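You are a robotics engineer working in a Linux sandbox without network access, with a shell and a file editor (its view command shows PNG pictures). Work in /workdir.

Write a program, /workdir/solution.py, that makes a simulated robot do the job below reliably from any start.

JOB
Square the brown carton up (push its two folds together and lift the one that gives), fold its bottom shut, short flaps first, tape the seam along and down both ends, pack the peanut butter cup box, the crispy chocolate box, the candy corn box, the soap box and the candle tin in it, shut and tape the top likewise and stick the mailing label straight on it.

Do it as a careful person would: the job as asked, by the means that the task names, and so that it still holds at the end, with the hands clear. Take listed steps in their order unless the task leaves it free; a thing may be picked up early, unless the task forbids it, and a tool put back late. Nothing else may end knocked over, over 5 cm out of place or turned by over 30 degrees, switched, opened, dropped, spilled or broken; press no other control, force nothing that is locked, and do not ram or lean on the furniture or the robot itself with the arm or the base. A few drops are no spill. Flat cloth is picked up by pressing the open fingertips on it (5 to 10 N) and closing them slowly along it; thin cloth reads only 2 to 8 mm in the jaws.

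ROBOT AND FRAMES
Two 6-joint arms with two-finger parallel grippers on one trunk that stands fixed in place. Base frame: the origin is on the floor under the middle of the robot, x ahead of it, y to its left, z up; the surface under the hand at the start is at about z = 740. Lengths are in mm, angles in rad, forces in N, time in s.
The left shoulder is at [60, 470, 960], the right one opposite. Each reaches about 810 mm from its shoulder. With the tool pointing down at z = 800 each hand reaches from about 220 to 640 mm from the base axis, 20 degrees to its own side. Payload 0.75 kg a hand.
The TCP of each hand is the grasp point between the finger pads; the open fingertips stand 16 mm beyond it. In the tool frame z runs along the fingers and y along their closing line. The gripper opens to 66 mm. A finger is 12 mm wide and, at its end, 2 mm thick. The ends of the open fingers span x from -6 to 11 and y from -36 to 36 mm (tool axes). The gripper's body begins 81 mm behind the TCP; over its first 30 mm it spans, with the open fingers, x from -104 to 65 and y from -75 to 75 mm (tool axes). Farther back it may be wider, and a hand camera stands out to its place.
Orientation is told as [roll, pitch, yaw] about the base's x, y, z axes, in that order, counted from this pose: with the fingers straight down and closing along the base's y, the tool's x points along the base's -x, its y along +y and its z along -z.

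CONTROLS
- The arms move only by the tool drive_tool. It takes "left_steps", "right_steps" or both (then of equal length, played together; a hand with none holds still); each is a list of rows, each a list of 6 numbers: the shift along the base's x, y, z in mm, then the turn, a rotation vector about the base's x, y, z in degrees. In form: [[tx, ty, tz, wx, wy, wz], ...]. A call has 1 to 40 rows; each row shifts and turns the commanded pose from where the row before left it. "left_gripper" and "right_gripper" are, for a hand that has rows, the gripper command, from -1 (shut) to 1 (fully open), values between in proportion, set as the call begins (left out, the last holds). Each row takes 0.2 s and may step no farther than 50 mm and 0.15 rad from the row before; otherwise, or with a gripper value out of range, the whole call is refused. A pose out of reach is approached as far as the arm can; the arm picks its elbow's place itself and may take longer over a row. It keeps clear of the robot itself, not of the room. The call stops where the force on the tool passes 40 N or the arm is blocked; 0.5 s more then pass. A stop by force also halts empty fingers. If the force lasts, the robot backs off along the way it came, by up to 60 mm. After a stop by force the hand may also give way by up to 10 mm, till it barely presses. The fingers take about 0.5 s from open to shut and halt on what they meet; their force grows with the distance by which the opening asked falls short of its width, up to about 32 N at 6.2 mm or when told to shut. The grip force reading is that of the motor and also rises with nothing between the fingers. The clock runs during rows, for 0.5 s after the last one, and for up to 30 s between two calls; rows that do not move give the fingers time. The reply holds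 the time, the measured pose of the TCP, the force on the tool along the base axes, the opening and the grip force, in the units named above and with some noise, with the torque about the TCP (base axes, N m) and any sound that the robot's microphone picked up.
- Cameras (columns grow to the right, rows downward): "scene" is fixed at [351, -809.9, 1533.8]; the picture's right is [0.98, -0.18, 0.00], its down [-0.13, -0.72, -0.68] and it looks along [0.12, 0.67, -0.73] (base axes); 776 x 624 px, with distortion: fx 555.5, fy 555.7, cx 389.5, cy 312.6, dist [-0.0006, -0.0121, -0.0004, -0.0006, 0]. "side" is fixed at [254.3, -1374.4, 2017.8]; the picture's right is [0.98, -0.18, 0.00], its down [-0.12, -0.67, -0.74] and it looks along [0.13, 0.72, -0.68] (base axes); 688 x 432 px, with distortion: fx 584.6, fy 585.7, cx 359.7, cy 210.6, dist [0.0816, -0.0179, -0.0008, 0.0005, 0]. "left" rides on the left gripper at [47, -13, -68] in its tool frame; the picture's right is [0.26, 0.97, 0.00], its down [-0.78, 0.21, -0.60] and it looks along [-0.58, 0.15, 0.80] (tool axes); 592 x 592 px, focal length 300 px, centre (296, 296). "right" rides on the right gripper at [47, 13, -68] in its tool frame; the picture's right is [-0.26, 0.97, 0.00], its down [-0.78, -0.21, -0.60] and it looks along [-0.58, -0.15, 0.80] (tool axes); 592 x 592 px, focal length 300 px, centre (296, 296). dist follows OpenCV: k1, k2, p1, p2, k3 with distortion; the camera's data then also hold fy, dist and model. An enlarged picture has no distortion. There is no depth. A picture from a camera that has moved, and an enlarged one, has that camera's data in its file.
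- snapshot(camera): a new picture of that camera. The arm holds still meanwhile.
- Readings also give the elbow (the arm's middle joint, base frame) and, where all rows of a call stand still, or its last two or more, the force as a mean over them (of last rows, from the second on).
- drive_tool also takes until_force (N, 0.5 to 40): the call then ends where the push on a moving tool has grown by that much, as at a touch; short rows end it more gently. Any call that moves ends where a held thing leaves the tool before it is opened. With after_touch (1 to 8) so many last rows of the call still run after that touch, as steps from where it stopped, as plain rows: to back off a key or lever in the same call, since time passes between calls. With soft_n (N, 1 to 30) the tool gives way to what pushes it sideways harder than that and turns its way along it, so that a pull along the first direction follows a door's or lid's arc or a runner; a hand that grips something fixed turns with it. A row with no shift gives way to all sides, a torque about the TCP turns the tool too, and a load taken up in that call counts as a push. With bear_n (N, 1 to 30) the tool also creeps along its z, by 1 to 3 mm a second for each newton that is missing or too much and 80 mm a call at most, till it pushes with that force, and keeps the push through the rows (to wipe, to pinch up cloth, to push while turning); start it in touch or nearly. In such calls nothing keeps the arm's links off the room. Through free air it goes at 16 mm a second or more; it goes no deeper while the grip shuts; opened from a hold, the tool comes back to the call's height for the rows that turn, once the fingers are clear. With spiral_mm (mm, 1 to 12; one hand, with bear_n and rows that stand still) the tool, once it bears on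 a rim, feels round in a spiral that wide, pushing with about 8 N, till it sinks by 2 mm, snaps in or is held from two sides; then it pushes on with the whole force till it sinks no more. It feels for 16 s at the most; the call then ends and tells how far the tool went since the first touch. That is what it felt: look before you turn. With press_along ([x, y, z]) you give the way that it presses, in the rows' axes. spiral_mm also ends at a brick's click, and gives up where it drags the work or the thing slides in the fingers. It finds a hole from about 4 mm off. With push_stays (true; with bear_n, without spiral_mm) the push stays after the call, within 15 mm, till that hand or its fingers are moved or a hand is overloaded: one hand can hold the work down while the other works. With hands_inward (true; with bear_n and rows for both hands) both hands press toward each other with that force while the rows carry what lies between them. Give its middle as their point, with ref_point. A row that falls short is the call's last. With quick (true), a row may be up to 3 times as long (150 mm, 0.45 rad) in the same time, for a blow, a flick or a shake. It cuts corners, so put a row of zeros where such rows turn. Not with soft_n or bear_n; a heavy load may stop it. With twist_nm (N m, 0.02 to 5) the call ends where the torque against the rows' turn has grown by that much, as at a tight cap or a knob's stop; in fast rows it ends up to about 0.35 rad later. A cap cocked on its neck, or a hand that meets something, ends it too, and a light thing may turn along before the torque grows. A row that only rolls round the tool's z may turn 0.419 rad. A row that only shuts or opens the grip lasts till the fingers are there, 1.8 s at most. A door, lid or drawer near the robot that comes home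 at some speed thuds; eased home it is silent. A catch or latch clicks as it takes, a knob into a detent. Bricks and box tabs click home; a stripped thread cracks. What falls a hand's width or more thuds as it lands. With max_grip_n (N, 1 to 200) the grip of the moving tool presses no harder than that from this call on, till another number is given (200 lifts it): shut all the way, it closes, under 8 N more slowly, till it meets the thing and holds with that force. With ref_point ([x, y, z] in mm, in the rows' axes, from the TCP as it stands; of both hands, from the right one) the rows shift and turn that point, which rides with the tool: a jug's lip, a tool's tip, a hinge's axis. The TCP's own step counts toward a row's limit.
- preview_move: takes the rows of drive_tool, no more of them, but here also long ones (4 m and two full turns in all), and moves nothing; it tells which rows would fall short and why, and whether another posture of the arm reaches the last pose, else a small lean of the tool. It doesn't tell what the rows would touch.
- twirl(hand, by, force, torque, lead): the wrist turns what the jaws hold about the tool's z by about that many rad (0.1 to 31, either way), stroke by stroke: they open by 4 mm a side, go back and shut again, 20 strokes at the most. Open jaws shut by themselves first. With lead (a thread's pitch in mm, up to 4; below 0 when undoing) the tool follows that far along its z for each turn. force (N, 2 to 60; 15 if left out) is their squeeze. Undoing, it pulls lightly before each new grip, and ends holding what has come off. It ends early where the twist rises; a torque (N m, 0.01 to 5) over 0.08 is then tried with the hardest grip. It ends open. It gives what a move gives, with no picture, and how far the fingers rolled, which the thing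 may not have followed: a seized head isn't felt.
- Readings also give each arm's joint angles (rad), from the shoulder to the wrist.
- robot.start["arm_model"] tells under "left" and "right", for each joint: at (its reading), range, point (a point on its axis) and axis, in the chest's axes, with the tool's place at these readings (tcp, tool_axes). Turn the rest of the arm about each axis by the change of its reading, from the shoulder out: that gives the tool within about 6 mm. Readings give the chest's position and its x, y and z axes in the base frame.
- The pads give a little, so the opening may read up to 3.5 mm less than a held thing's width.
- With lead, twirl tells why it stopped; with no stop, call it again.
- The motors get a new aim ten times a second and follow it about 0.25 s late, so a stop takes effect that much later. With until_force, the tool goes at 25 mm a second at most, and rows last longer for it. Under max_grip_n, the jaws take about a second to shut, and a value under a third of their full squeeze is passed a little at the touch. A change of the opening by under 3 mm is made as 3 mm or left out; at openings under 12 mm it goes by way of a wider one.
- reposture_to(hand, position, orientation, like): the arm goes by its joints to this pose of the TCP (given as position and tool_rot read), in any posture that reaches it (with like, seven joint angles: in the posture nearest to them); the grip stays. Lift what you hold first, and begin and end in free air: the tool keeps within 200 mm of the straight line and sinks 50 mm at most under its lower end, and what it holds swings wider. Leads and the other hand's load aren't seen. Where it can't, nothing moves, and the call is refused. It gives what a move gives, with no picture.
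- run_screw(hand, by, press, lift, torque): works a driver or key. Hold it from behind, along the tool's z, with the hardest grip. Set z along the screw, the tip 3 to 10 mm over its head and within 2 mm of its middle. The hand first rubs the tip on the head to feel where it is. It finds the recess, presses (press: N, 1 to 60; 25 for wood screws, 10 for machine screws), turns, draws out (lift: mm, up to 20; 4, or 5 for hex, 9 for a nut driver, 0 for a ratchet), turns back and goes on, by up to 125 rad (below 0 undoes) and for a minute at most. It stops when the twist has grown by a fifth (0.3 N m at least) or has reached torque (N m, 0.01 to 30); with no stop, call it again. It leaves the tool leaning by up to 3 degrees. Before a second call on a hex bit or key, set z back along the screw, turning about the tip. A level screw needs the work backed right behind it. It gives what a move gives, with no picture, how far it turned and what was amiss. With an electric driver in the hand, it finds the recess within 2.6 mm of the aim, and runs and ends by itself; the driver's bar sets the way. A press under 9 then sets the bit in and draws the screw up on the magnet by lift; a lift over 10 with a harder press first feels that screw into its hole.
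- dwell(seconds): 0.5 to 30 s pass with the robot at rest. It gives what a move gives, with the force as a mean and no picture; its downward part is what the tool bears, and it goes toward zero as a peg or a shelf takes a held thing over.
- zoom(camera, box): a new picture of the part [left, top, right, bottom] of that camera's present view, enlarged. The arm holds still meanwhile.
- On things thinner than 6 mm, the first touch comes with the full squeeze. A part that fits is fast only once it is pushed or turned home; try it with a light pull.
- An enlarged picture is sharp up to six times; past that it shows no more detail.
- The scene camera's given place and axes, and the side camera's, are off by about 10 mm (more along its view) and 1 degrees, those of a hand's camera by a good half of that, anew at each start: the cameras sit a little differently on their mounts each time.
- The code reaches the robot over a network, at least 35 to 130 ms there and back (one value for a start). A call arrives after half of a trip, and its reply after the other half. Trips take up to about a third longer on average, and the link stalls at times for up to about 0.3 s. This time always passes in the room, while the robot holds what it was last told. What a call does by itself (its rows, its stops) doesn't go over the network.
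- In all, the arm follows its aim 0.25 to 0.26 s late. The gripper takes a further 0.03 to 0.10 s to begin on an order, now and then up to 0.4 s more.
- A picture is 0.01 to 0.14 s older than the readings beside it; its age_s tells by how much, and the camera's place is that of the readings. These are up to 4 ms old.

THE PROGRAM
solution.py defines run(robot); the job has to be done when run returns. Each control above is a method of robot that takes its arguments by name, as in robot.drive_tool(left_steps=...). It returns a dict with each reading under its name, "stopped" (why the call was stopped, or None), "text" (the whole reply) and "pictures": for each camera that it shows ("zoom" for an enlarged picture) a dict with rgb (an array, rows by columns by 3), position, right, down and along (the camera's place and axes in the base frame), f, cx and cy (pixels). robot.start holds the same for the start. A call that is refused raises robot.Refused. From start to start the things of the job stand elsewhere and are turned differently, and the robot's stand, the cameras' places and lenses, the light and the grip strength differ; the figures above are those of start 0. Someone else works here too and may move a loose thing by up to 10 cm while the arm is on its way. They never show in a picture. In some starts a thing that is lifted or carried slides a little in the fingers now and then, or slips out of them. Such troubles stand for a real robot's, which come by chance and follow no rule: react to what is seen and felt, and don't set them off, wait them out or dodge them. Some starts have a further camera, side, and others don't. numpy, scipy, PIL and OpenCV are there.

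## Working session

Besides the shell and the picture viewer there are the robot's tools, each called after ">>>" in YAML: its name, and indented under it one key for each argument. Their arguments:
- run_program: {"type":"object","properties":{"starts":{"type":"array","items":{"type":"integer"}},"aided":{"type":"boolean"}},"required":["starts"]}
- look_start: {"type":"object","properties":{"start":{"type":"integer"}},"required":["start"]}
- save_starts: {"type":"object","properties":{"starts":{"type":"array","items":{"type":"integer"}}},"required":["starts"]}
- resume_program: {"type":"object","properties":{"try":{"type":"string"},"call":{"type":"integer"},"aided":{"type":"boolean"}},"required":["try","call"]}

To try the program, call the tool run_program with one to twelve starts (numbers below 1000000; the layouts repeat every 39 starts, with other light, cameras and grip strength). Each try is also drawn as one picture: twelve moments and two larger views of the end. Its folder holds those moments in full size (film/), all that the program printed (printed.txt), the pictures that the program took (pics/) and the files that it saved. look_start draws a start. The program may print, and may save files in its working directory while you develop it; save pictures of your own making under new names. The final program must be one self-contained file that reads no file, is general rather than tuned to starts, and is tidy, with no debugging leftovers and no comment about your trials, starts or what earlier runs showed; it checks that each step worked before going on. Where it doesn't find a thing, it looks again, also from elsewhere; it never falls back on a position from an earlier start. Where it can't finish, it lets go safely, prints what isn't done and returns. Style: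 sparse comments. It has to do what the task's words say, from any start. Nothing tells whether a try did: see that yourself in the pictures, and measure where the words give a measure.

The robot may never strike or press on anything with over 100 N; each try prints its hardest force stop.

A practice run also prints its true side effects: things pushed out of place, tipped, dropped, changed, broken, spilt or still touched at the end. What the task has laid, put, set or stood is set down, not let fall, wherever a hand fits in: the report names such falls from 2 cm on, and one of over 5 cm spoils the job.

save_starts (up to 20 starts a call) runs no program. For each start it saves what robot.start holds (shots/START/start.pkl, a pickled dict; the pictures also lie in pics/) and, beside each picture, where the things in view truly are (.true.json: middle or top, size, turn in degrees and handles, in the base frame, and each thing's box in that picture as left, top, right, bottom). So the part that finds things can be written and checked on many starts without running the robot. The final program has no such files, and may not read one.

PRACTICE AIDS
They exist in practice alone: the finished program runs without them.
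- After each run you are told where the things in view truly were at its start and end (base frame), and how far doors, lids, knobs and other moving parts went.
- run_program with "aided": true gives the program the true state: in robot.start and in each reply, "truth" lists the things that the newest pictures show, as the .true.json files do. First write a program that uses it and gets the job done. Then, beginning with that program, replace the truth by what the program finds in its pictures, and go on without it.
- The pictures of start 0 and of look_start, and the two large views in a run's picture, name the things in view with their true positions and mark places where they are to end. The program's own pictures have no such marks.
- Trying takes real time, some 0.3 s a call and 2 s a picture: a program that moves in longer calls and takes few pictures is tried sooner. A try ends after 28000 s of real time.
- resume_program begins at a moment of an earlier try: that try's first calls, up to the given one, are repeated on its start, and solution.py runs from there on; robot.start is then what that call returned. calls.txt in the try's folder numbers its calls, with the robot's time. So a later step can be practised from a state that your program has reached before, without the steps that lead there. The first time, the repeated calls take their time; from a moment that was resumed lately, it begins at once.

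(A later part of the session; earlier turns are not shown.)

```bash
cd /workdir && cat src/e_plan.py src/d_paths.py
```

```text
# ---------------------------------------------------------------- where to work

def best_place(wishes, start):
    """The place near the given one at which the wishes, each above zero where unmet, are met best."""
    def misfit(x):
        return norm(np.r_[np.maximum(wishes(Place(*x)), 0), 0.04 * (x - start.values) * (1, 1, 3)])
    x = start.values
    for size in (30, 12):
        simplex = x + size * vec([0, 0, 0], [1, 0, 0], [0, 1, 0], [0, 0, 0.25])
        x = minimize(misfit, x, method='Nelder-Mead', options=dict(initial_simplex=simplex, xatol=1, fatol=0.2)).x
    return Place(*x)


def strains(poses):
    return [strain(h, pose) for h in HANDS for pose in poses[h]]


def pinch_style(spot, depth):
    return easiest(lambda style: max(strain(h, pinching(h, spot, depth, style, 90, 12)) for h in HANDS), PINCHES)


def tape_track(top):
    """Up the first end, along the seam and down the other end: the roller's t and z, the handle's lean, the rips heard."""
    wall, z = HALF_T + SKIN + ROLLER, top + ROLLER
    return ([(-wall, top - drop, lean, rips) for rips, (drop, lean) in enumerate([(46, -15), (29, -15), (10, -12)], 1)],
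            [(t, z, np.interp(t, [-106, -55, 114], [-2, 15, 42]), (t + 132) // 20)
             for t in (-106, -83, -55, -20, 15, 50, 80, 114)],
            [(wall, top - drop, lean, rips) for rips, (drop, lean) in enumerate([(12, 50), (31, 48), (48, 48)], 1)])


class Bench:
    """What is known of the table and of the things on it."""

    def __init__(self, edge, boards, gun, label, treats):
        self.edge, self.boards, self.gun, self.label, self.treats = edge, boards, gun, label, treats

    def treat_outlines(self, but=None):
        return [(place, (t.length / 2, t.width / 2)) for t, place in self.treats.items() if t is not but]

    def crowding(self, place, half, overhang, margin=12):
        corners = place.corners(half)
        others = self.boards + self.treat_outlines() + [(self.gun.moved(-141, 50), (153, 62))]
        return [2 * excess for excess in [-overhang - self.edge.local(corners)[:, 0].min(),
                                          max(margin - apart(place, half, *other) for other in others)]]

    def room_to_stand(self, box, overhang):
        corners = box.corners(FOOTPRINT)
        return self.crowding(box, FOOTPRINT, overhang) + [2 * (PLATFORM_EDGE + 8 - corners[:, 0].min()),
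                                                          (-8 - self.edge.local(corners)[:, 0].min()) / 10]

    def room_to_pinch(self, box, depth, spot):
        style = pinch_style(spot, depth)
        corners = box.corners((HALF_DEPTH + FLAP, HALF_T))
        return [PLATFORM_EDGE + 8 - corners[:, 0].min()] + strains(
            both(lambda h, out: pinching(h, box, depth, style, out=out), (0, 62)))

    def room_to_fold(self, box, rim):
        return (strains(both(lambda h, angle: on_short_flap(h, box, rim, angle), (0, 150)))
                + strains(both(lambda h, angle: on_long_flap(h, box, rim, angle), (0,)))
                + strains(both(lambda h, out: caging(h, box, rim, out), (0,))))

    def room_to_set_down(self, box, depth):
        style = pinch_style(box, depth)
        return strains(both(lambda h, out: pinching(h, box, depth, style, 90, 12, out), (0,)))

    def middle(self, yaw=0):
        return Place(385, 0, yaw)

    def shift_for_tube(self, flat, spot):
        return np.clip(flat.at(0, 85)[1] - spot.c[1], 80, 170)

    def spot_for_flat(self, flat, spot):
        def wishes(flat):
            shift, fingers = self.shift_for_tube(flat, spot), (50, HALF_FLAT + 24)
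            return (self.crowding(flat, (HALF_OPEN, HALF_FLAT), 70, 3) + self.crowding(flat, fingers, 70, 0)
                    + [2 * (ROLL - flat.moved(0, -HALF_FLAT - 30).gap((52, 30), self.gun.at(*ROLL_AT)))]
                    + [max(-apart(flat, (42, HALF_FLAT + 85), *other) for other in self.treat_outlines())]
                    + [strain('left', backing(flat, 2)), strain('left', backing(flat.moved(0, -shift), 90))]
                    + [strain('right', raising(flat, 2)), strain('right', raising(flat.moved(0, -shift), 137))]
                    + self.room_to_pinch(flat.moved(0, 85 - shift), HALF_DEPTH + FLAP, spot))
        if max(wishes(flat)) <= 4:
            return flat
        return best_place(wishes, Place(425, flat.c[1], 0))

    def spot_for_bottom(self):
        return best_place(lambda box: self.room_to_stand(box, 30) + self.room_to_fold(box, RIM['bottom up'])
                          + self.room_to_set_down(box, HALF_DEPTH + FLAP), self.middle())

    def spot_for_taping(self, now, rim):
        grasp, (first_end, seam, second_end) = Grasp(10), tape_track(rim + SKIN)
        track = [(-148, *first_end[0][1:]), seam[0], seam[2], (144, *second_end[0][1:]), second_end[-1]]

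        def wishes(box):
            return (self.room_to_stand(box, 65) + self.room_to_stand(now.toward(box, 0.6), 80)
                    + [1.5 * strain('right', grasp.rolling(box, *point[:3]), grasp.loads) for point in track]
                    + [strain('left', straddling(box, rim)), strain('left', steadying(box, rim))]
                    + strains(both(lambda h, out: caging(h, box, rim, out), (0,))))
        return best_place(wishes, self.middle(54))

    def spot_for_lying(self, spot):
        def wishes(box):
            return (self.crowding(box, (HALF_DEPTH + SKIN, HALF_T), 10) + self.crowding(box.moved(-43), (94, 124), 110)
                    + self.room_to_pinch(box, HALF_DEPTH + SKIN, spot)
                    + strains(both(lambda h, out: clamping(h, box, 90, out=out), (0,))))
        return best_place(wishes, Place(max(425, spot.c[0]), spot.c[1], 0))

    def spot_for_packing(self):
        def wishes(box):
            return (self.room_to_stand(box, 45) + self.room_to_fold(box, RIM['upright'])
                    + self.room_to_set_down(box, HALF_DEPTH + SKIN)
                    + [strain('left', stowing(treat, box, 42, 940)) for treat in TREATS[:2]]
                    + [122 - min(box.gap(FOOTPRINT, place.at()) for place in self.treats.values())])
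        return best_place(wishes, self.middle())

    def spot_for_treat(self, treat, box):
        """A free and level place within easy reach of the left hand."""
        def cost(place):
            half = (treat.length / 2 + 5, 62)
            own = (treat.length / 2, treat.width / 2)
            return max([5 - self.edge.local(place.corners(own))[:, 0].min(), 40 - apart(place, half, box, FOOTPRINT)]
                       + [-apart(place, half, *other) for other in self.treat_outlines(but=treat)]
                       + [min(4 - apart(place, own, *board), 4 + board[0].gap(board[1], place.corners(own)).max())
                          for board in self.boards])
        start = self.treats[treat]
        places = [Place(x, y, bearing(SHOULDER['left'] - vec(x, y, 0)))
                  for x in range(300, 600, 15) for y in range(200, 620, 15)
                  if norm(SHOULDER['left'][:2] - (x, y)) < 540]
        return easiest(cost, sorted(places, key=lambda place: norm(place.c - start.c)))

    def level(self, place):
        return BOARD if any(board.gap(half, place.at()) < 0 for board, half in self.boards) else TABLE


# ---------------------------------------------------------------- poses

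GRIPPER_BODY = vec([65, 12, -96], [65, -12, -96], [25, 75, -100], [25, -75, -100], [-113, 0, -140], [35, 0, -200])


def leaning(heading, lean, roll=0):
    """Fingers down, the wrist leaning toward a heading; unrolled, the hand's camera is on the low side."""
    return rot(Z, heading) @ rot(Y, lean) @ FORWARD @ rot(Z, roll)


def bearing(v):
    return np.degrees(np.arctan2(v[1], v[0]))


def strain(hand, pose, loads=()):
    """Above zero, the pose is near the end of what the arm can do; roughly in mm."""
    q, body = inverse(hand, pose), pose.p + GRIPPER_BODY @ pose.R.T
    return max(stretch(hand, pose) - 575, 200 * (0.15 - joint_room(q)), 100 * (0.3 - q[4]),
               400 * (shoulder_moment(hand, q, loads) - 1.47),
               PLATFORM_EDGE + 6 - body[body[:, 2] < PLATFORM_TOP + 6, 0].min(initial=1000))


def easiest(cost, choices):
    """The first choice that costs nothing, else the cheapest."""
    costs = []
    for choice in choices:
        costs.append(cost(choice))
        if costs[-1] <= 0:
            return choice
    return choices[int(np.argmin(costs))]


def reachable(hand, make, choices):
    return make(easiest(lambda choice: strain(hand, make(choice)), choices))


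def both(make, values):
    return by_hand(lambda h: [make(h, value) for value in values])


def raised(hand, pose, z):
    """The pose lifted till the fingertips are at z, and drawn toward the shoulder where that is out of reach."""
    pose = Pose(pose.p + max(0, z - pose.at(TIP)[2]) * Z, pose.R)
    inward = (SHOULDER[hand] - pose.at(-WRIST * Z)) * (1, 1, 0)
    return pose + 1.15 * max(0, stretch(hand, pose) - 580) * unit(inward)


def watching(hand, target, heading, distance, height):
    """The pose that shows a target in the part of the picture that the fingers leave free."""
    R = leaning(heading + 5 * SIDE[hand], np.degrees(np.arctan2(distance, height - target[2])) - 13)
    return placed(vec(*target[:2], height) + distance * rot(Z, heading) @ X, R, point=MOUNT_AT[hand])


def lookout(hand, place, top, turn=0):
    heading = bearing(SHOULDER[hand] - place.at()) + (turn - 12) * SIDE[hand]
    target, height = place.at(z=(TABLE + top) / 2), max(1060, top + 165)
    return reachable(hand, lambda distance: watching(hand, target, heading, distance, height), (250, 275, 300, 325))


def facing_end(hand, box, top):
    """The pose that shows the end wall on this hand's side."""
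    target = box.at(0, HALF_T * SIDE[hand], top - 15)
    return watching(hand, target, box.yaw + (70 if hand == 'left' else -140), 190, top + 135)


STATIONS = [(400, 330, 1010, 0, 0, 0), (380, 510, 1020, 5, -5, 12), (420, 400, 960, -28, 12, -35),
            (430, 190, 970, -25, -18, -10), (350, 260, 1050, 18, -10, -55), (470, 250, 950, 10, 15, 25),
            (400, 150, 1030, -35, -5, -60)]


def station(hand, index, round=0):
    """Poses that show the whole table from differing postures; they are others in each round."""
    x, y, z, about_x, about_y, about_z = STATIONS[index] + round * vec(0, 15, 12, 3, -4, 0) * (-1) ** (index + round)
    s = SIDE[hand]
    return Pose(vec(x, s * y, z), rot(Z, s * about_z) @ from_rotvec(np.radians([s * about_x, about_y, 0])) @ DOWN)


SQUEEZE = [10, 20, 40, 60, 90, 115], [16, 11, 8, 7, 4.5, 1]


def on_flat(hand, flat, above=0, force=0):
    return flat.tip((0, 110 * SIDE[hand], 752 + above), leaning(90 * SIDE[hand], 33), -force * Z)


def backing(flat, angle, gap=0, above=0, force=1):
    """The shut left fingers at the fold that stays on the table, while the walls stand at that angle."""
    push = -np.interp(angle, *SQUEEZE) * Y + np.interp(angle, [14, 28], [1, 0]) * vec(0, 2.5, -4)
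    return flat.tip((0, HALF_FLAT + 3 * sin(angle) + gap, np.interp(angle, [20, 32, 90], [742, 744, 749]) + above),
                    rot(X, -np.interp(angle, [40, 85], [30, 46])) @ DOWN, force * push, vec(4, -2, 16))


def raising(flat, angle, gap=0, above=0, force=1):
    """One right fingertip in the hinge of the fold that gives, the other one over the upper wall."""
    def make(angle, roll):
        p = -4, -36 - 170 * cos(angle) - gap, 741.5 + 170 * sin(angle) + above
        down = np.interp(angle, [10, 26, 45, 80, 90, 135], [0, 1.5, 3.5, 5, 10, 9])
        R = rot(X, np.interp(angle, [80, 137], [9, roll])) @ rot(Y, -np.interp(angle, [10, 62], [0, 28])) @ DOWN
        return flat.tip(p, R, force * (np.interp(angle, *SQUEEZE) * Y - down * Z), vec(8, -33, 16))
    return make(angle, easiest(lambda roll: strain('right', make(137, roll)), range(9, 34, 4)) if angle > 80 else 9)


PINCHES = [(26, 25, 0), (21, 25, 0), (16, 25, 0), (11, 25, 0), (7, 25, 0), (7, 12, 4), (7, 0, 8)]


def pinching(hand, box, depth, style, angle=0, lift=0, out=0):
    """On the near short flaps of the lying carton, tipped up by that angle; it reaches depth beyond its middle."""
    tilt, height, splay = style
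    tilt = 25 if out and not angle else tilt
    R, bend = box.R @ rot(Y, angle), rot(Z, -splay * SIDE[hand] * angle / 90)
    centre = box.at(z=TABLE + depth * sin(angle) + (HALF_N + SKIN) * cos(angle) + lift)
    axes = R @ bend @ leaning(180, 90 - tilt)
    return placed(centre + R @ (vec(-47, HALF_T * SIDE[hand], height) - 36 * bend @ X) - out * axes[:, 2], axes)


def clamping(hand, box, angle=0, lift=0, out=0, force=0):
    """On the end walls of the carton that stands bottom up, tipped away from the robot by that angle."""
    s, R = SIDE[hand], box.R @ rot(Y, angle)
    centre = box.at(z=TABLE + (HALF_DEPTH + FLAP) * cos(angle) + (HALF_N + SKIN) * sin(angle) + lift)
    return placed(centre + R @ vec(-55, s * (HALF_T + SKIN + out), 9), R @ leaning(90 * s, 90), R @ (-s * force * Y))


def on_short_flap(hand, box, rim, angle, out=0):
    s, radius = SIDE[hand], 52
    normal = vec(0, s * cos(angle), sin(angle))
    p = vec(0, s * (HALF_T - radius * sin(angle)), rim - 4 + radius * cos(angle)) + (4 + out) * normal
    force = 0 if out else np.interp(angle, [0, 15, 90, 150], [0, 1.5, 3, 3.5])
    return box.tip(p, leaning(90 * s, min(45, 154 - angle), 180), -force * normal)


def bracing(box, rim, angle, out=0, gap=8, side=0):
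    """One left finger on the short flap, the other one outside the far long wall."""
    pose = on_short_flap('left', box, rim, angle, out)
    return placed(pose.at(TIP) + (HALF_N + SKIN - 33 + gap) * box.n, box.R @ leaning(90, 62), pose.F - side * box.n)


def flap_force(angle):
    return np.interp(angle, [0, 8, 90], [0, 3.5, 4])


def on_long_flap(hand, box, rim, angle, out=0, press=0, t=0, side=0):
    s = SIDE[hand]

    def make(heading, angle):
        normal, radius = vec(s * cos(angle), 0, sin(angle)), 68 - angle / 12
        p = vec(s * (HALF_N - radius * sin(angle)), t, rim + radius * cos(angle)) + (3 + out) * normal
        force = 0 if out else press + flap_force(angle)
        return box.tip(p, leaning(heading, 47), -force * normal - s * side * X)
    headings = range(70, 125, 5) if hand == 'left' else range(-150, -180, -5)
    return make(easiest(lambda heading: max(strain(hand, make(heading, a)) for a in (0, 90)), headings), angle)


def caging(hand, box, rim, out=0, above=0):
    """The open fingers on either side of the corner that is nearest to the hand's shoulder."""
    s = SIDE[hand]

    def make(choice):
        angle, lean = choice
        middle = vec(HALF_N + SKIN - 33 * sin(angle), HALF_T + SKIN - 33 * cos(angle))
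        p = s * (middle + (out + 6) * vec(cos(angle), sin(angle)))
        return box.tip((*p, rim - 20 + above), leaning(angle + 90 - 90 * s, lean))
    return reachable(hand, make, [(45, 15), (50, 22), (55, 29), (60, 36), (65, 43), (68, 50)])


def straddling(box, rim, above=0, force=0):
    return box.tip((0, 70, rim + SKIN + above), leaning(90, 30), -force * Z)


def steadying(box, rim, above=0, force=0):
    def make(choice):
        return box.tip((60, choice[0], rim + SKIN + above), leaning(choice[1], 40), -force * Z)
    return reachable('left', make, [(0, 15), (0, 30), (10, 40), (20, 45)])


class Grasp:
    """Where the tape gun is in the right hand: its roller and its axes, in tool axes."""
    ON_HANDLE = Pose(vec(-184, 33, -9), rot(Y, -38) @ DOWN @ rot(Z, 180))

    def __init__(self, pivot=0, slide=ZERO, twist=0):
        self.pivot, self.slide = pivot, slide
        self.R = rot(Y, -pivot) @ self.ON_HANDLE.R.T @ rot(Z, twist)
        self.roller = slide - self.R @ self.ON_HANDLE.p
        self.loads = [(-4.5 * Z, self.roller + self.R @ vec(-112, 45, 0))]

    def gun(self, tool):
        return tool @ Pose(self.roller, self.R)

    def rolling(self, box, t, z, lean, force=ZERO):
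        """The roller in the seam's plane, the handle leaning ahead."""
        gun = rot(X, -lean) @ np.column_stack([-Z, -Y, -X])
        return box.tip((0, t, z), gun @ self.R.T, force, self.roller)

    def lying(self, gun, above=0):
        """The gun on its side; the hand is canted round the handle, which keeps the wrist from straightening."""
        def make(cant):
            handle = self.ON_HANDLE.p
            return gun.tip(handle + (GUN_Z + above) * Z, rot(X, -cant) @ self.R.T, point=self.roller + self.R @ handle)

        def wrist_turn(cant):
            return 3.65 - inverse('right', make(cant) + -above * Z)[3] % (2 * np.pi)
        return make(easiest(wrist_turn, range(0, 18, 2)) + 0.15 * above)


def grasp_heading(treat, place):
    """The direction along the treat that points to the left shoulder."""
    inward = bearing(SHOULDER['left'] - place.at())
    return inward + wrap(place.yaw - inward, 180) * (treat.length > treat.width)


def holding(treat, base, R, lean):
    """On a treat whose underside has its middle at base."""
    return placed(base + R @ vec(-treat.offset, 0, treat.height - 16), R @ leaning(0, lean))


def stowing(treat, box, t, z):
    """The treat is rolled, so that the gripper's body stays in the middle of the opening."""
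    s, roll = np.sign(treat.n), 18
    base = box.at(treat.n + 2 * s, t, z + treat.width / 2 * sin(roll))
    return holding(treat, base, box.R @ rot(Y, -roll * s) @ rot(Z, 90), treat.lean)


ON_LABEL = placed(vec(-40, 0, 0), rot(Z, -40) @ aim(X, x=Y))


def holding_label(place, z, back=0, rise=0, hold=ON_LABEL):
    """The label's near third between the fingertips, bent up by 30 degrees; place and z are those of the flat label."""
    return place.tip((-40 - back, 0, z + 12 + rise), rot(Y, 30), point=-40 * X) @ hold


def patting(place, z, along, above=0, force=0):
    def make(lean, above=20, force=0):
        return place.tip((along, 0, z + above), leaning(0, lean), -force * Z)
    return make(easiest(lambda lean: strain('left', make(lean)), range(30, 51, 4)), above, force)
```

```bash
cd /workdir && sed -n 280,300p src/f_job.py && cat src/b_rig.py src/c1_things.py src/e2_finding.py
```

```text
            self.settle(['right'])
            self.bench.gun = found(self.look(['right']), model, gun, 130, 45, 'tape gun')
            if self.bench.gun.near(gun, 8, 4):
                break
        gun = self.bench.gun
        self.move({'right': plain.lying(gun, 40)}, speed=12)
        self.move({'right': plain.lying(gun)}, speed=7)
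        self.settle(['right'])
        self.grip(['right'], 0, 5, max_grip_n=200)
        if not 17 < right.opening < 26:
            raise Trouble('the handle of the tape gun is not in the hand')
        self.grasp = Grasp(4)
        right.loads = self.grasp.loads
        self.move({'right': [plain.lying(gun, above) for above in (25, 60, 100, 150)]}, speed=10)

    def return_gun(self):
        right, grasp, plain, home, top = self.arms['right'], self.grasp, Grasp(), self.gun_home, self.rim + SKIN
        t, z = self.box.local(right.goal.at(grasp.roller))[1:]
        if right.point is not TIP:
            way = [(t + 12 * np.sign(t), z + 18, np.interp(t, [-136, 136], [-10, 35]))]
            self.move({'right': grasp.rolling(self.box, *way[0])}, speed=6)


# ---------------------------------------------------------------- motion

class Arm:
    """Turns true poses into commands, allowing for the joints' offsets, softness and friction."""

    def __init__(self, hand, reply):
        self.hand = hand
        self.true = Calibration(hand)
        self.point, self.loads = TIP, []
        self.read(reply)
        self.restart()

    def read(self, reply):
        self.angles = np.delete(reply[self.hand + '_joint angles'], 2)
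        self.opening = reply[self.hand + '_opening']
        self.reading = Pose(reply[self.hand + '_position'],
                            Rotation.from_euler('xyz', reply[self.hand + '_tool_rot']).as_matrix() @ DOWN)

    def restart(self):
        self.sent, self.goal, self.q = self.reading, self.pose, self.angles + self.true.offsets
        self.lead, self.trim, self.adrift = np.zeros(6), ZERO, True

    def recalibrate(self, true):
        self.q, self.true = self.q + true.offsets - self.true.offsets, true
        self.goal = true.forward(self.q)

    @property
    def pose(self):
        return self.true.forward(self.angles + self.true.offsets)

    @property
    def tip(self):
        return self.pose.at(self.point)

    @property
    def error(self):
        return self.goal.at(self.point) - self.tip

    def command(self, goal, q):
        """The push is cut down where a joint would give so far that the arm counts as blocked."""
        for share in steps(1, 0.5, 0.04):
            give = deflection(self.hand, q, self.loads + [(-share * goal.F, self.point)])
            ahead = self.lead * (FRICTION + GEAR_LOSS * np.abs(give)) - give
            if np.abs(ahead[:5]).max() < 0.105:
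                break
        return forward(self.hand, q + ahead - self.true.offsets)

    def check(self, path):
        q = self.q
        for goal in path:
            q = self.true.inverse(goal, q)
            if joint_room(q) < -0.05 or stretch(self.hand, goal) > REACH + 30:
                raise Trouble(f'the {self.hand} hand cannot reach {goal.p.round()}')

    def row(self, goal):
        q = self.true.inverse(goal + self.trim, self.q)
        self.lead = np.where(np.abs(q - self.q) > 0.0015, np.sign(q - self.q), self.lead)
        self.goal, self.q = goal, q
        command = self.command(goal, q)
        row = np.r_[command.p - self.sent.p, np.degrees(to_rotvec(command.R @ self.sent.R.T))]
        row /= max(1, norm(row[:3]) / 49.5, norm(row[3:]) / 8.5)
        row = np.r_[row[:3].round(1), row[3:].round(2)]
        self.sent = Pose(self.sent.p + row[:3], from_rotvec(np.radians(row[3:])) @ self.sent.R)
        return row.tolist()

    def between(self, a, b, share):
        R = from_rotvec(to_rotvec(b.R @ a.R.T) * share) @ a.R
        start = a.at(self.point)
        return placed(start + (b.at(self.point) - start) * share, R, a.F + (b.F - a.F) * share, self.point)


def by_hand(make):
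    return {h: make(h) for h in HANDS}


class Rig:
    def __init__(self, robot):
        self.robot = robot
        self.arms = by_hand(lambda h: Arm(h, robot.start))
        self.heard = ''

    def call(self, control, **arguments):
        try:
            reply = getattr(self.robot, control)(**arguments)
        except self.robot.Refused as refusal:
            self.halt(refusal)
        if control != 'snapshot':
            for h, arm in self.arms.items():
                arm.read(reply)
                arm.adrift |= f'{h} hand out of reach' in reply['text']
            self.heard += reply.get('heard') or ''
        return reply

    def halt(self, reason):
        for arm in self.arms.values():
            arm.restart()
        raise Trouble(str(reason))

    def drive(self, paths, **options):
        rows = {h + '_steps': [self.arms[h].row(goal) for goal in path] for h, path in paths.items()}
        if stopped := self.call('drive_tool', **rows, **options)['stopped']:
            self.halt(stopped)

    def move(self, ways, speed=28, turn=6, **options):
        """Straight lines through the poses given for each hand; speed and turn are per row."""
        ways = {h: [self.arms[h].goal] + (way if isinstance(way, list) else [way]) for h, way in ways.items()}
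        paths = {h: [] for h in ways}
        for i in range(1, max(map(len, ways.values()))):
            legs = {h: (way[min(i, len(way)) - 1], way[min(i, len(way) - 1)]) for h, way in ways.items()}
            count = int(np.ceil(max(max(norm(b.p - a.p) / speed, norm(b.F - a.F) / 2.5, 0.1,
                                        np.degrees(norm(to_rotvec(b.R @ a.R.T))) / turn) for a, b in legs.values())))
            for h, leg in legs.items():
                paths[h] += [self.arms[h].between(*leg, (k + 1) / count) for k in range(count)]
        for h, path in paths.items():
            self.arms[h].check(path)
        for i in range(0, max(map(len, paths.values())), 40):
            self.drive({h: path[i:i + 40] for h, path in paths.items()}, **options)

    def swing(self, goals, turn=7.5, arch=0, **options):
        """A move by the joints, into the usual wrist posture."""
        spans = {h: (self.arms[h].q, self.arms[h].true.inverse(goal)) for h, goal in goals.items()}
        shares = steps(0, 1, 0.08 / max(np.abs(b - a).max() + 1e-6 for a, b in spans.values()))[1:]
        for h in goals:
            self.arms[h].trim = ZERO
        self.move({h: [self.arms[h].true.forward(a + (b - a) * s) + arch * sin(180 * s) * Z for s in shares]
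                   for h, (a, b) in spans.items()}, 42, turn, **options)

    def reposture(self, hand, goal):
        """A move by the robot's own planner; after it, the commanded pose is known exactly."""
        arm = self.arms[hand]
        q = arm.true.inverse(goal)
        arm.lead, arm.trim = np.zeros(6), ZERO
        command = arm.command(goal, q)
        position, angles = command.p.round(1), Rotation.from_matrix(command.R @ DOWN).as_euler('xyz').round(4)
        reply = self.call('reposture_to', hand=hand, position=position.tolist(), orientation=angles.tolist(),
                          like=np.insert(q - arm.true.offsets, 2, 0).round(3).tolist())
        if reply['stopped']:
            self.halt(reply['stopped'])
        arm.goal, arm.q, arm.adrift = goal, arm.true.inverse(goal, arm.angles), False
        arm.sent = Pose(position, Rotation.from_euler('xyz', angles).as_matrix() @ DOWN)

    def correct(self, hand, axes=np.eye(3), gain=0.7):
        """Takes a part of the present error along the given axes into the coming rows."""
        arm, axes = self.arms[hand], np.reshape(axes, (-1, 3))
        arm.trim = np.clip(arm.trim + gain * axes.T @ (axes @ arm.error), -20, 20)

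    def settle(self, hands, tolerance=2.0, axes=np.eye(3)):
        for _ in range(3):
            off = [h for h in hands if norm(np.reshape(axes, (-1, 3)) @ self.arms[h].error) > tolerance]
            if not off:
                return
            for h in off:
                self.correct(h, axes)
            self.drive({h: [self.arms[h].goal] for h in off})

    def grip(self, hands, opening, rows=2, **options):
        orders = {h + '_gripper': min(1.0, opening / 33 - 1) for h in hands}
        self.drive({h: [self.arms[h].goal] * rows for h in hands}, **orders, **options)

    def wait(self, seconds):
        self.call('dwell', seconds=seconds)


# ---------------------------------------------------------------- the things

TABLE, BOARD = 740, 746
PLATFORM_EDGE, PLATFORM_TOP = 182, 833
TOOL_BOARD, TREAT_BOARD = (165, 140), (160, 100)
HALF_N, HALF_T, HALF_DEPTH, SKIN, FLAP = 86.5, 121.5, 50.5, 2, 86
HALF_FLAT, HALF_OPEN = 205, 137
FOOTPRINT = (HALF_N + SKIN, HALF_T + SKIN)
RIM = {'bottom up': 927, 'upright': 843}
HEIGHT = {'flat': 760, 'tube': 917, 'bottom up': 1013, 'on its side': 917, 'upright': 929}
LYING_Z = 828.5
GUN_Z, ROLLER, ROLL, ROLL_AT = 775, 12.5, 54, vec(-105, 59.5, 0)
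LABEL, LABEL_Z = (114, 76), 821

Treat = collections.namedtuple('Treat', 'name length width height colour n t base offset lean')
TREATS = [Treat('peanut butter cup box', 110, 52, 28, 'teal', -33, 32, 0, 0, 0),
          Treat('crispy chocolate box', 105, 50, 26, 'green', 33, 42, 0, 0, 0),
          Treat('candy corn box', 85, 50, 30, 'yellow', 33, 42, 26, 0, 0),
          Treat('soap box', 75, 50, 30, 'purple', -33, 70, 28, 17, 0),
          Treat('candle tin', 54, 54, 36, 'orange', -33, 0, 28, 0, 8)]


class Place:
    """A spot on the table with a heading. The carton's axes are n (across the seam), t (along it) and z."""

    def __init__(self, x, y, yaw):
        self.c, self.yaw, self.R = vec(x, y, 0), yaw, rot(Z, yaw)
        self.n, self.t = self.R[:, 0], self.R[:, 1]

    def __repr__(self):
        return f'({self.c[0]:.1f}, {self.c[1]:.1f}) turned {self.yaw:.1f}'

    @property
    def values(self):
        return vec(*self.c[:2], self.yaw)

    def at(self, n=0, t=0, z=0):
        return self.c + self.R @ vec(n, t, z)

    def world(self, points):
        return self.c + points @ self.R.T

    def local(self, points):
        return (points - self.c) @ self.R

    def moved(self, n=0, t=0, turn=0):
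        return Place(*self.at(n, t)[:2], self.yaw + turn)

    def toward(self, other, share):
        return Place(*(self.values + (other.values - self.values) * share))

    def near(self, other, distance, turn):
        return norm(self.c - other.c) <= distance and abs(wrap(self.yaw - other.yaw)) <= turn

    def tip(self, p, R, F=ZERO, point=TIP):
        return placed(self.at(*p), self.R @ R, self.R @ F, point)

    def corners(self, half):
        return self.world(vec([1, 1, 0], [-1, 1, 0], [-1, -1, 0], [1, -1, 0]) * vec(*half, 0))

    def gap(self, half, points):
        """How far the points lie outside the rectangle that is centred here; below zero inside."""
        d = np.abs(self.local(points)[..., :2]) - half
        return norm(np.maximum(d, 0), axis=-1) + np.minimum(d.max(-1), 0)


def apart(a, half_a, b, half_b):
    """The gap between two rectangles."""
    return max((np.abs(p.local(q.at())[:2]) - half_p - np.abs(p.R.T @ q.R)[:2, :2] @ half_q).max()
               for p, half_p, q, half_q in ((a, half_a, b, half_b), (b, half_b, a, half_a)))


# ---------------------------------------------------------------- finding things

Carton = collections.namedtuple('Carton', 'place shape slant angles')
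SHAPES = ['flat', 'tube', 'bottom up', 'on its side', 'upright']


def flap_angles(short, long):
    return {flap: short if flap[0] == 'short' else long for flap in FLAPS}


def found(views, model, guess, reach, turn, name, least=0.36):
    place = search(views, model, guess, reach, turn)
    if support(views, model, place) < least:
        raise Trouble(f'the {name} is not to be seen')
    return place


def things_in(views):
    """The model and the place of each thing on the table."""
    things = {}

    def find(name, hands, model, guess, reach, turn, least=0.36):
        shown = [view for view in views if view.hand in hands]
        things[name] = model, found(shown, model, guess, reach, turn, name, least)
        return things[name][1]
    find('carton', HANDS, carton_model('flat', 2, flap_angles(0, 0)), Place(480, 0, 0), 220, 42, 0.26)
    treats = [find(treat.name, ['left'], treat_model(treat, BOARD), Place(520, 400, 0), 330, treat_turn(treat))
              for treat in TREATS]
    find('treat board', ['left'], board_model(TREAT_BOARD), Place(*np.mean([p.c[:2] for p in treats], 0), 0), 100, 90, 0.3)
    gun = find('tape gun', ['right'], gun_model(), Place(620, -380, 0), 260, 50)
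    find('label', ['right'], label_model(), Place(500, -450, 0), 260, 50)
    find('tool board', ['right'], board_model(TOOL_BOARD), gun.moved(-140), 100, 20, 0.3)
    return things


def fitted_carton(views, guess, reach, turn, kinds):
    """The carton near the guess that fits best, and the share of it that the pictures bear out."""
    place, shape, slant, angles = guess.place, guess.shape, guess.slant, dict(guess.angles)
    place = search(views, carton_model(shape, slant, angles), place, reach, turn)
    slants = {'flat': [2, 4, 6], 'tube': slant + np.arange(-10, 11, 2.5)}.get(shape, [88, 90, 92])
    for blur, step in ((2.5, 3), (1, 1.5)):
        for flap in [flap for flap in FLAPS if flap[0] in kinds]:
            angles[flap] = best_value(views, lambda angle: carton_model(shape, slant, {**angles, flap: angle}), place,
                                      steps(-3, 102, step), blur)
        models = {s: carton_model(shape, s, angles) for s in slants}
        fits = {s: search(views, model, place, 12, 3) for s, model in models.items()}
        slant = max(fits, key=lambda s: merit(views, models[s], fits[s].values, 1)[0])
        place = fits[slant]
    return Carton(place, shape, slant, angles), support(views, models[slant], place)


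def carton_in(views, expected, before, kinds):
    """The carton as expected or, failing that, in another shape that it can have come to; kinds are the flaps to measure."""
    carton, share = fitted_carton(views, expected, 50, 16, kinds)
    if share < 0.3:
        others = [expected, before]
        if before.shape in ('flat', 'tube'):
            others += [Carton(expected.place, 'tube' if slant > 8 else 'flat', slant, flap_angles(0, 0))
                       for slant in (4, 18, 36, 54, 72)]
        carton, share = max((fitted_carton(views, other, 150, 45, kinds * (other.shape in RIM)) for other in others),
                            key=lambda fit: fit[1])
    return carton if share > 0.25 else None


def grasp_in(views, tool):
    def grasp(turn, x, z):
        return Grasp(0.6 * turn, vec(x, 0, z))
    values, share = best_pose(views, held_gun_model(), lambda *values: grasp(*values).gun(tool), vec(14, 5, 4))
    if share < 0.3:
        raise Trouble('the tape gun does not sit in the hand as it should')
    return grasp(*values)


def hold_in(views, tool):
    """The tool's pose in the axes of the label that it holds."""
    def label(x, y, turn, droop=0):
        bent = placed(vec(-30, 0, 0), rot(Y, 0.8 * droop), point=-30 * X)
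        return tool @ ON_LABEL.reverse @ Pose(vec(x, y, 0), rot(Z, turn)) @ bent
    values, share = best_pose(views, stuck_label_model(0), label, vec(6, 5, 0, 14))
    if share < 0.35:
        raise Trouble('the label is not in the hand')
    return label(*values[:3]).reverse @ tool


def bare_spots(views, box, top):
    """How many spots along the seam and down its two ends show no tape."""
    spots = [(Z, t, top) for t in range(-110, 111, 20)]
    spots += [(s * Y, s * (HALF_T + SKIN), top - drop) for s in (1, -1) for drop in (12, 30, 48)]

    def redness(view, outward, t, z):
        points = box.world(vec([[-10, t, z], [0, t, z], [10, t, z]]))
        facing = unit(view.eye.p - points[0, 1]) @ box.R @ outward > 0.25
        return facing * np.median(sample(view.tints, view.project(points) / 2)[..., 0])
    return sum(max(redness(view, *spot) for view in views) < 0.24 for spot in spots)
```

```bash
cd /workdir && cat src/a_geometry.py src/c3_models.py
```

```text
"""Squares, tapes, packs and labels the carton with both arms. Lengths in mm, angles in degrees (joints in rad)."""
import collections
import contextlib
import copy
import functools
import itertools

import cv2
import numpy as np
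from scipy.optimize import least_squares, minimize
from scipy.spatial.transform import Rotation


class Trouble(Exception):
    """A step did not work."""


# ---------------------------------------------------------------- geometry

X, Y, Z = np.eye(3)
ZERO = np.zeros(3)
HANDS = ('left', 'right')
SIDE = {'left': 1, 'right': -1}
DOWN, FORWARD = np.diag([-1.0, 1.0, -1.0]), np.diag([1.0, -1.0, -1.0])
norm = np.linalg.norm


def vec(*values):
    return np.array(values, float)


def unit(v):
    return np.asarray(v, float) / norm(v)


def sin(degrees):
    return np.sin(np.radians(degrees))


def cos(degrees):
    return np.cos(np.radians(degrees))


def wrap(degrees, period=360):
    return (degrees + period / 2) % period - period / 2


def cross(a, b):
    return np.array([a[1] * b[2] - a[2] * b[1], a[2] * b[0] - a[0] * b[2], a[0] * b[1] - a[1] * b[0]])


def from_rotvec(w):
    return cv2.Rodrigues(np.asarray(w, float))[0]


def to_rotvec(R):
    return Rotation.from_matrix(R).as_rotvec()


def rot(axis, degrees):
    return from_rotvec(unit(axis) * np.radians(degrees))


def aim(z, x=None, y=None):
    """Tool axes with the fingers along z and the x or y axis as near as can be to the one given."""
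    z = unit(z)
    y = unit(cross(z, x) if y is None else y - z * (y @ z))
    return np.column_stack([cross(y, z), y, z])


def steps(first, last, size):
    return np.linspace(first, last, max(1, int(np.ceil(abs(last - first) / size))) + 1)


class Pose:
    """Place and axes of the TCP, with the force that the hand is to exert."""

    def __init__(self, p, R, F=ZERO):
        self.p, self.R, self.F = np.asarray(p, float), R, np.asarray(F, float)

    def __add__(self, shift):
        return Pose(self.p + shift, self.R, self.F)

    def at(self, point):
        return self.p + self.R @ point

    def __matmul__(self, other):
        return Pose(self.at(other.p), self.R @ other.R)

    @property
    def reverse(self):
        return Pose(-self.p @ self.R, self.R.T)

    def back(self, distance):
        return Pose(self.p - distance * self.R[:, 2], self.R)


TIP = vec(4, 0, 16)


def placed(p, R, F=ZERO, point=TIP):
    """The pose that puts a point of the tool at p."""
    return Pose(p - R @ point, R, F)


# ---------------------------------------------------------------- arm model

SHOULDER = {h: vec(60, 470 * SIDE[h], 960) for h in HANDS}
MIRROR = {'left': vec(-1, 1, 1, -1, 1, -1), 'right': np.ones(6)}
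LOWEST = vec(-3.054, -1.815, 0.035, -3.054, -1.833, -3.054)
HIGHEST = vec(3.054, 1.222, 3.107, 3.054, 2.199, 3.054)
UPPER_ARM, FOREARM, WRIST, REACH = vec(60, 0, 300), 300, 200, 590
STIFFNESS = vec(70, 300, 230, 60, 100, 8) * 1e3
FRICTION = vec(3, 1.5, 5.5, 3.5, 4.3, 3.5) / 1e3
GEAR_LOSS = vec(0.3, 0.6, 0.6, 0.3, 0.3, 0.3)
SAG = vec(0, 39, 19, 86, 20, 0) / 1e6


def chain(hand, q):
    """TCP, tool axes, and a point and the direction of each joint's axis."""
    q = q * MIRROR[hand]
    frames = [np.eye(3)]
    for axis, angle in zip((Z, Y, Y, Z, Y, Z), q):
        frames.append(frames[-1] @ from_rotvec(axis * angle))
    shoulder = SHOULDER[hand]
    elbow = shoulder + frames[2] @ UPPER_ARM
    wrist = elbow + FOREARM * frames[3][:, 2]
    axes = np.array([frame[:, k] for frame, k in zip(frames[1:], (2, 1, 1, 2, 1, 2))]) * MIRROR[hand][:, None]
    return wrist + WRIST * frames[6][:, 2], frames[6], np.array([shoulder, shoulder, elbow, wrist, wrist, wrist]), axes


def forward(hand, q):
    return Pose(*chain(hand, q)[:2])


def stretch(hand, pose):
    return norm(pose.at(-WRIST * Z) - SHOULDER[hand])


def inverse(hand, pose, near=None):
    """Joint angles, in the wrist posture nearest to the given ones; out of reach the arm is straight."""
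    w = pose.at(-WRIST * Z) - SHOULDER[hand]
    upper = norm(UPPER_ARM)
    d = np.clip(norm(w), 60, upper + FOREARM - 0.5)
    slope = np.arctan2(np.hypot(w[0], w[1]), w[2])
    q1 = np.arctan2(w[1], w[0])
    q2 = slope - np.arccos((upper ** 2 + d * d - FOREARM ** 2) / (2 * upper * d)) - np.arctan2(*UPPER_ARM[::2])
    q3 = slope + np.arccos((FOREARM ** 2 + d * d - upper ** 2) / (2 * FOREARM * d)) - q2
    M = (from_rotvec(Z * q1) @ from_rotvec(Y * (q2 + q3))).T @ pose.R
    postures = [MIRROR[hand] * vec(q1, q2, q3, np.arctan2(s * M[1, 2], s * M[0, 2]),
                                   s * np.arccos(np.clip(M[2, 2], -1, 1)), np.arctan2(s * M[2, 1], -s * M[2, 0]))
                for s in (1, -1)]
    if near is None:
        return postures[0]
    for q in postures:
        q[3::2] += 2 * np.pi * np.round((near - q)[3::2] / (2 * np.pi))
    return min(postures, key=lambda q: np.abs(q - near).sum())


def joint_room(q):
    return min((q - LOWEST).min(), (HIGHEST - q).min())


def deflection(hand, q, loads):
    """How far the soft joints give under the arm's own weight and under (force, tool point) loads."""
    p, R, points, axes = chain(hand, q)
    weights = np.array([points[3]] * 3 + [p - 100 * R[:, 2]] * 3)
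    total = -SAG * np.cross(axes, weights - points)[:, 2]
    for force, point in loads:
        total += np.cross(axes, p + R @ point - points) @ force / STIFFNESS
    return total


def shoulder_moment(hand, q, loads=()):
    """The weight that the shoulder has to lift, in kg m."""
    p, R, points, axes = chain(hand, q)
    masses = [(1.16, points[2]), (0.55, points[3]), (1.12, p - 100 * R[:, 2])]
    masses += [(-force[2] / 9.81, p + R @ point) for force, point in loads]
    return sum(mass * cross(point - points[1], -Z) @ axes[1] for mass, point in masses) / 1000


MOUNT_AT = {h: vec(47.55, -12.6 * SIDE[h], -67.77) for h in HANDS}
MOUNT_AXES = {h: Rotation.from_matrix([[0.2561 * s, -0.7757, -0.5768], [0.9666, 0.2055 * s, 0.1528 * s],
                                       [0, -0.5967, 0.8025]]).as_matrix() for h, s in SIDE.items()}


class Calibration:
    """How an arm differs from its readings: in the joints' offsets, the camera's mount and the shoulder's stand."""
    SPREAD = np.r_[np.radians([1.2, 0.3, 0.3, 3, 1.5, 2]), 5, 4, 6, np.radians([0.4] * 3), 4, 4, 3, np.radians([0.4] * 3)]

    def __init__(self, hand, errors=np.zeros(18)):
        self.hand, self.errors = hand, errors
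        self.offsets, mount_shift, mount_turn, shift, turn = np.split(errors * self.SPREAD, [6, 9, 12, 15])
        self.mount = Pose(MOUNT_AT[hand] + mount_shift, from_rotvec(mount_turn) @ MOUNT_AXES[hand])
        self.stand = placed(SHOULDER[hand] + shift, from_rotvec(turn), point=SHOULDER[hand])

    def forward(self, q):
        return self.stand @ forward(self.hand, q)

    def inverse(self, pose, near=None):
        return inverse(self.hand, self.stand.reverse @ pose, near)


# ---------------------------------------------------------------- models, and how they fit the pictures

class Block:
    def __init__(self, centre, half, axes=np.eye(3)):
        self.centre, self.half, self.axes = vec(*centre), vec(*half), axes

    def edges(self):
        """Points along the edges, each with a second one that gives the direction."""
        found = []
        for k in np.flatnonzero(self.half > 5):
            along = np.roll(vec(1, 0, 0), k) * self.half
            count = int(np.ceil(self.half[k] / 4))
            line = ((np.arange(count) * 2 + 1) / count - 1)[:, None] * along
            corners = np.roll(vec([0, 1, 1], [0, 1, -1], [0, -1, 1], [0, -1, -1]), k, 1) * self.half
            points = (corners[:, None] + line).reshape(-1, 3)
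            found.append(np.stack([points, points + unit(along)], 1))
        return self.centre + np.concatenate(found) @ self.axes.T

    def hides(self, points, eye):
        start, way = (eye - self.centre) @ self.axes, (points - eye) @ self.axes + 1e-9
        a, b = (0.3 - self.half - start) / way, (self.half - 0.3 - start) / way
        enters, leaves = np.minimum(a, b).max(1), np.maximum(a, b).min(1)
        return (enters < leaves) & (enters < 1) & (leaves > 0)

    def top(self, share=0.75):
        """Points spread over the upper face."""
        grid = [(x, y, 1) for x in np.linspace(-share, share, 5) for y in np.linspace(-share, share, 3)]
        return self.centre + (np.array(grid) * self.half) @ self.axes.T


def circle(centre, radius):
    angles = steps(0, 360, 460 / radius)[1:, None] + vec(0, 1)
    return vec(*centre) + radius * np.stack([cos(angles), sin(angles), 0 * angles], -1)


class Drum(Block):
    def __init__(self, centre, radius, half_height):
        super().__init__(centre, (0.75 * radius, 0.75 * radius, half_height))
        self.radius = radius

    def edges(self):
        return np.concatenate([circle(self.centre + s * self.half * Z, self.radius) for s in (1, -1)])


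class Model:
    """A thing's blocks, further edges and coloured spots, in its own axes."""

    def __init__(self, blocks=(), edges=(), **spots):
        self.blocks, self.spots = blocks, spots
        self.edges = np.concatenate([block.edges() for block in blocks] + list(edges))
        self.radius = np.sqrt((self.edges[:, 0, :2] ** 2).sum(1).mean())

    def seen_edges(self, eye):
        hidden = [block.hides(self.edges[:, 0], eye) for block in self.blocks]
        return self.edges[~np.any(hidden + [np.zeros(len(self.edges), bool)], 0)]


def evidence(views, model, places, blur, thin=1):
    """For each place (x, y, yaw): how many of the model's points the pictures bear out, and how many are in view."""
    found, seen = np.zeros((2, len(places)))
    c, s, zero = cos(places[:, 2]), sin(places[:, 2]), np.zeros(len(places))
    moves = np.array([[c, -s, zero, places[:, 0]], [s, c, zero, places[:, 1]], [zero, zero, zero + 1, zero]])
    for view in views:
        eye = Place(*places.mean(0)).local(view.eye.p)
        camera = np.float32(view.eye.R.T @ (moves.transpose(2, 0, 1) - view.eye.p[:, None] * (0, 0, 0, 1)))

        def pixels(points):
            return view.pixels(*(camera[..., :3] @ np.float32(points.T) + camera[..., 3:]).transpose(1, 0, 2))
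        edges = model.seen_edges(eye)[::thin]
        if len(edges):
            at = pixels(edges[:, 0])
            level = int(np.clip(np.log2(blur * view.f / norm(edges[:, 0].mean(0) - eye)) + 0.5, 0, 4))
            found += view.line_at(at, pixels(edges[:, 1]) - at, level).sum(1)
            seen += sample(view.free, at).sum(1)
        for colour, points in model.spots.items():
            weight = max(2, 2 * blur - 2) / thin
            found += weight * view.colour_at(pixels(points), colour).sum(1)
            seen += weight * sample(view.free, pixels(points)).sum(1)
    return found, seen


def merit(views, model, places, blur, thin=1):
    found, seen = evidence(views, model, np.reshape(places, (-1, 3)), blur, thin)
    return found - 0.2 * seen


def support(views, model, place):
    """The share of the model that the pictures bear out."""
    found, seen = evidence(views, model, place.values[None], 1.5)
    return found[0] / max(seen[0], 0.4 * len(model.edges))


def around(values, reach, turn, step, radius):
    spans = [step * np.arange(-int(r / step), int(r / step) + 1) for r in (reach, reach, np.radians(turn) * radius)]
    return values + np.stack(np.meshgrid(*spans), -1).reshape(-1, 3) * (1, 1, np.degrees(1 / radius))


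def refined(views, model, values, step, turning=True):
    while step > 0.4:
        step /= 2
        places = around(values, 2.01 * step, np.degrees(2.01 * step / model.radius) * turning, step, model.radius)
        values = places[merit(views, model, places, max(step, 1)).argmax()]
    return values


def search(views, model, guess, reach, turn, tries=3):
    """The place within reach and turn of the guess that the pictures bear out best."""
    step = np.clip(reach / 4, 4, 10)
    places = around(guess.values, reach, turn, step, model.radius)
    parts = np.array_split(places, len(places) // 3000 + 1)
    merits = np.concatenate([merit(views, model, part, 0.8 * step, 1 + len(model.edges) // 150) for part in parts])
    results = []
    for _ in range(tries):
        best = places[merits.argmax()]
        results.append(refined(views, model, best, step, turn > 0))
        merits[norm((places - best) * (1, 1, np.radians(model.radius)), axis=1) < 2.5 * step] = -np.inf
    return Place(*max(results, key=lambda values: merit(views, model, values, 1)[0]))


def best_value(views, make, place, values, blur):
    """The value for which the model that is made from it fits best."""
    return max(values, key=lambda value: merit(views, make(value), place.values, blur)[0])


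def best_pose(views, model, make, values):
    """The values, within 15 of those given, for which the model fits best at the pose that is made from them."""
    offsets = np.array(list(itertools.product(range(-2, 3), repeat=len(values))))
    for step in (4, 2, 1, 0.5):
        values = max(values + step * offsets,
                     key=lambda v: merit([view.within(make(*v)) for view in views], model, ZERO, max(step, 1))[0])
    return values, support([view.within(make(*values)) for view in views], model, Place(0, 0, 0))


FLAPS = list(itertools.product(('short', 'long'), HANDS))


def carton_model(shape, slant, angles):
    """The twelve plates; the angles are those of the flaps at the upper or the near end."""
    standing, blocks = shape in RIM, []
    turn = np.eye(3) if standing else rot(Y, -90)
    centre = Z * (RIM[shape] - HALF_DEPTH if standing else TABLE + 4 + 85 * sin(slant))
    skew, other_end = vec(sin(slant), -cos(slant), 0), 90 * (shape in ('on its side', 'upright'))
    for kind, hand in FLAPS:
        s = SIDE[hand]
        along, middle, outward, half, hinge = ((Y, 85 * s * skew, s * X, 120, HALF_DEPTH) if kind == 'long' else
                                               (skew, 120 * s * Y, s * cross(Z, skew), 85, HALF_DEPTH - 4))
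        middle = middle + SKIN * outward
        plates = [(middle, Z, half, HALF_DEPTH)]
        for end, angle in ((1, angles[kind, hand]), (-1, other_end)):
            way = end * cos(angle) * Z - sin(angle) * outward
            plates.append((middle + end * hinge * Z + FLAP / 2 * way, way, half - 2, FLAP / 2))
        blocks += [Block(centre + turn @ at, (width, length, SKIN), turn @ np.column_stack([along, way, cross(along, way)]))
                   for at, way, width, length in plates]
    return Model(blocks)


def treat_model(treat, level):
    centre, half = (0, 0, level + treat.height / 2), vec(treat.length, treat.width, treat.height) / 2
    block = Drum(centre, *half[1:]) if treat.length == treat.width else Block(centre, half)
    return Model([block], **{treat.colour: block.top()})


def treat_turn(treat):
    """How far to either side a search has to turn it."""
    return 90 * (treat.length > treat.width)


def board_model(half):
    block = Block((0, 0, BOARD - 3), (*half, 3))
    return Model([block], grey=block.top(0.9))


def label_model():
    label, feeder = Block((0, 0, LABEL_Z), (*vec(*LABEL) / 2, 0.4)), Block((26, 0, 783), (59, 60, 37))
    margin = [(x, y, LABEL_Z) for x in (-20, 10, 40, 70) for y in (-50, 50)] + [(72, 0, LABEL_Z)]
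    return Model([label, feeder], white=label.top(), dark=np.array(margin))


def table_edge_model():
    return Model(edges=[Block((0, 0, TABLE), (0, 450, 0)).edges()[::4]])


def gun_model():
    handle, face = Block((-230, 33, GUN_Z), (64, 10, 14)), ROLL_AT + (GUN_Z + 24) * Z
    return Model([handle], [circle(face, ROLL), circle(face, 37.5), circle(face * Z + Z, ROLLER - 0.5)],
                 orange=circle(face, 46)[::2, 0], dark=np.r_[handle.top()[1::3], circle(face, 26)[::2, 0]])


def held_gun_model():
    blocks = [Drum(ROLL_AT, ROLL, 24), Drum(ZERO, ROLLER, 24), Block((-230, 33, 0), (64, 10, 14))]
    return Model(blocks, [circle(ROLL_AT + 24 * Z, 37.5)], orange=np.r_[tuple(circle(ROLL_AT + z * Z, 50)[::4, 0] for z in (-19, 19))])


def stuck_label_model(z):
    label = Block((0, 0, z), (*vec(*LABEL) / 2, 0.4))
    return Model([label], white=label.top(0.9))
```

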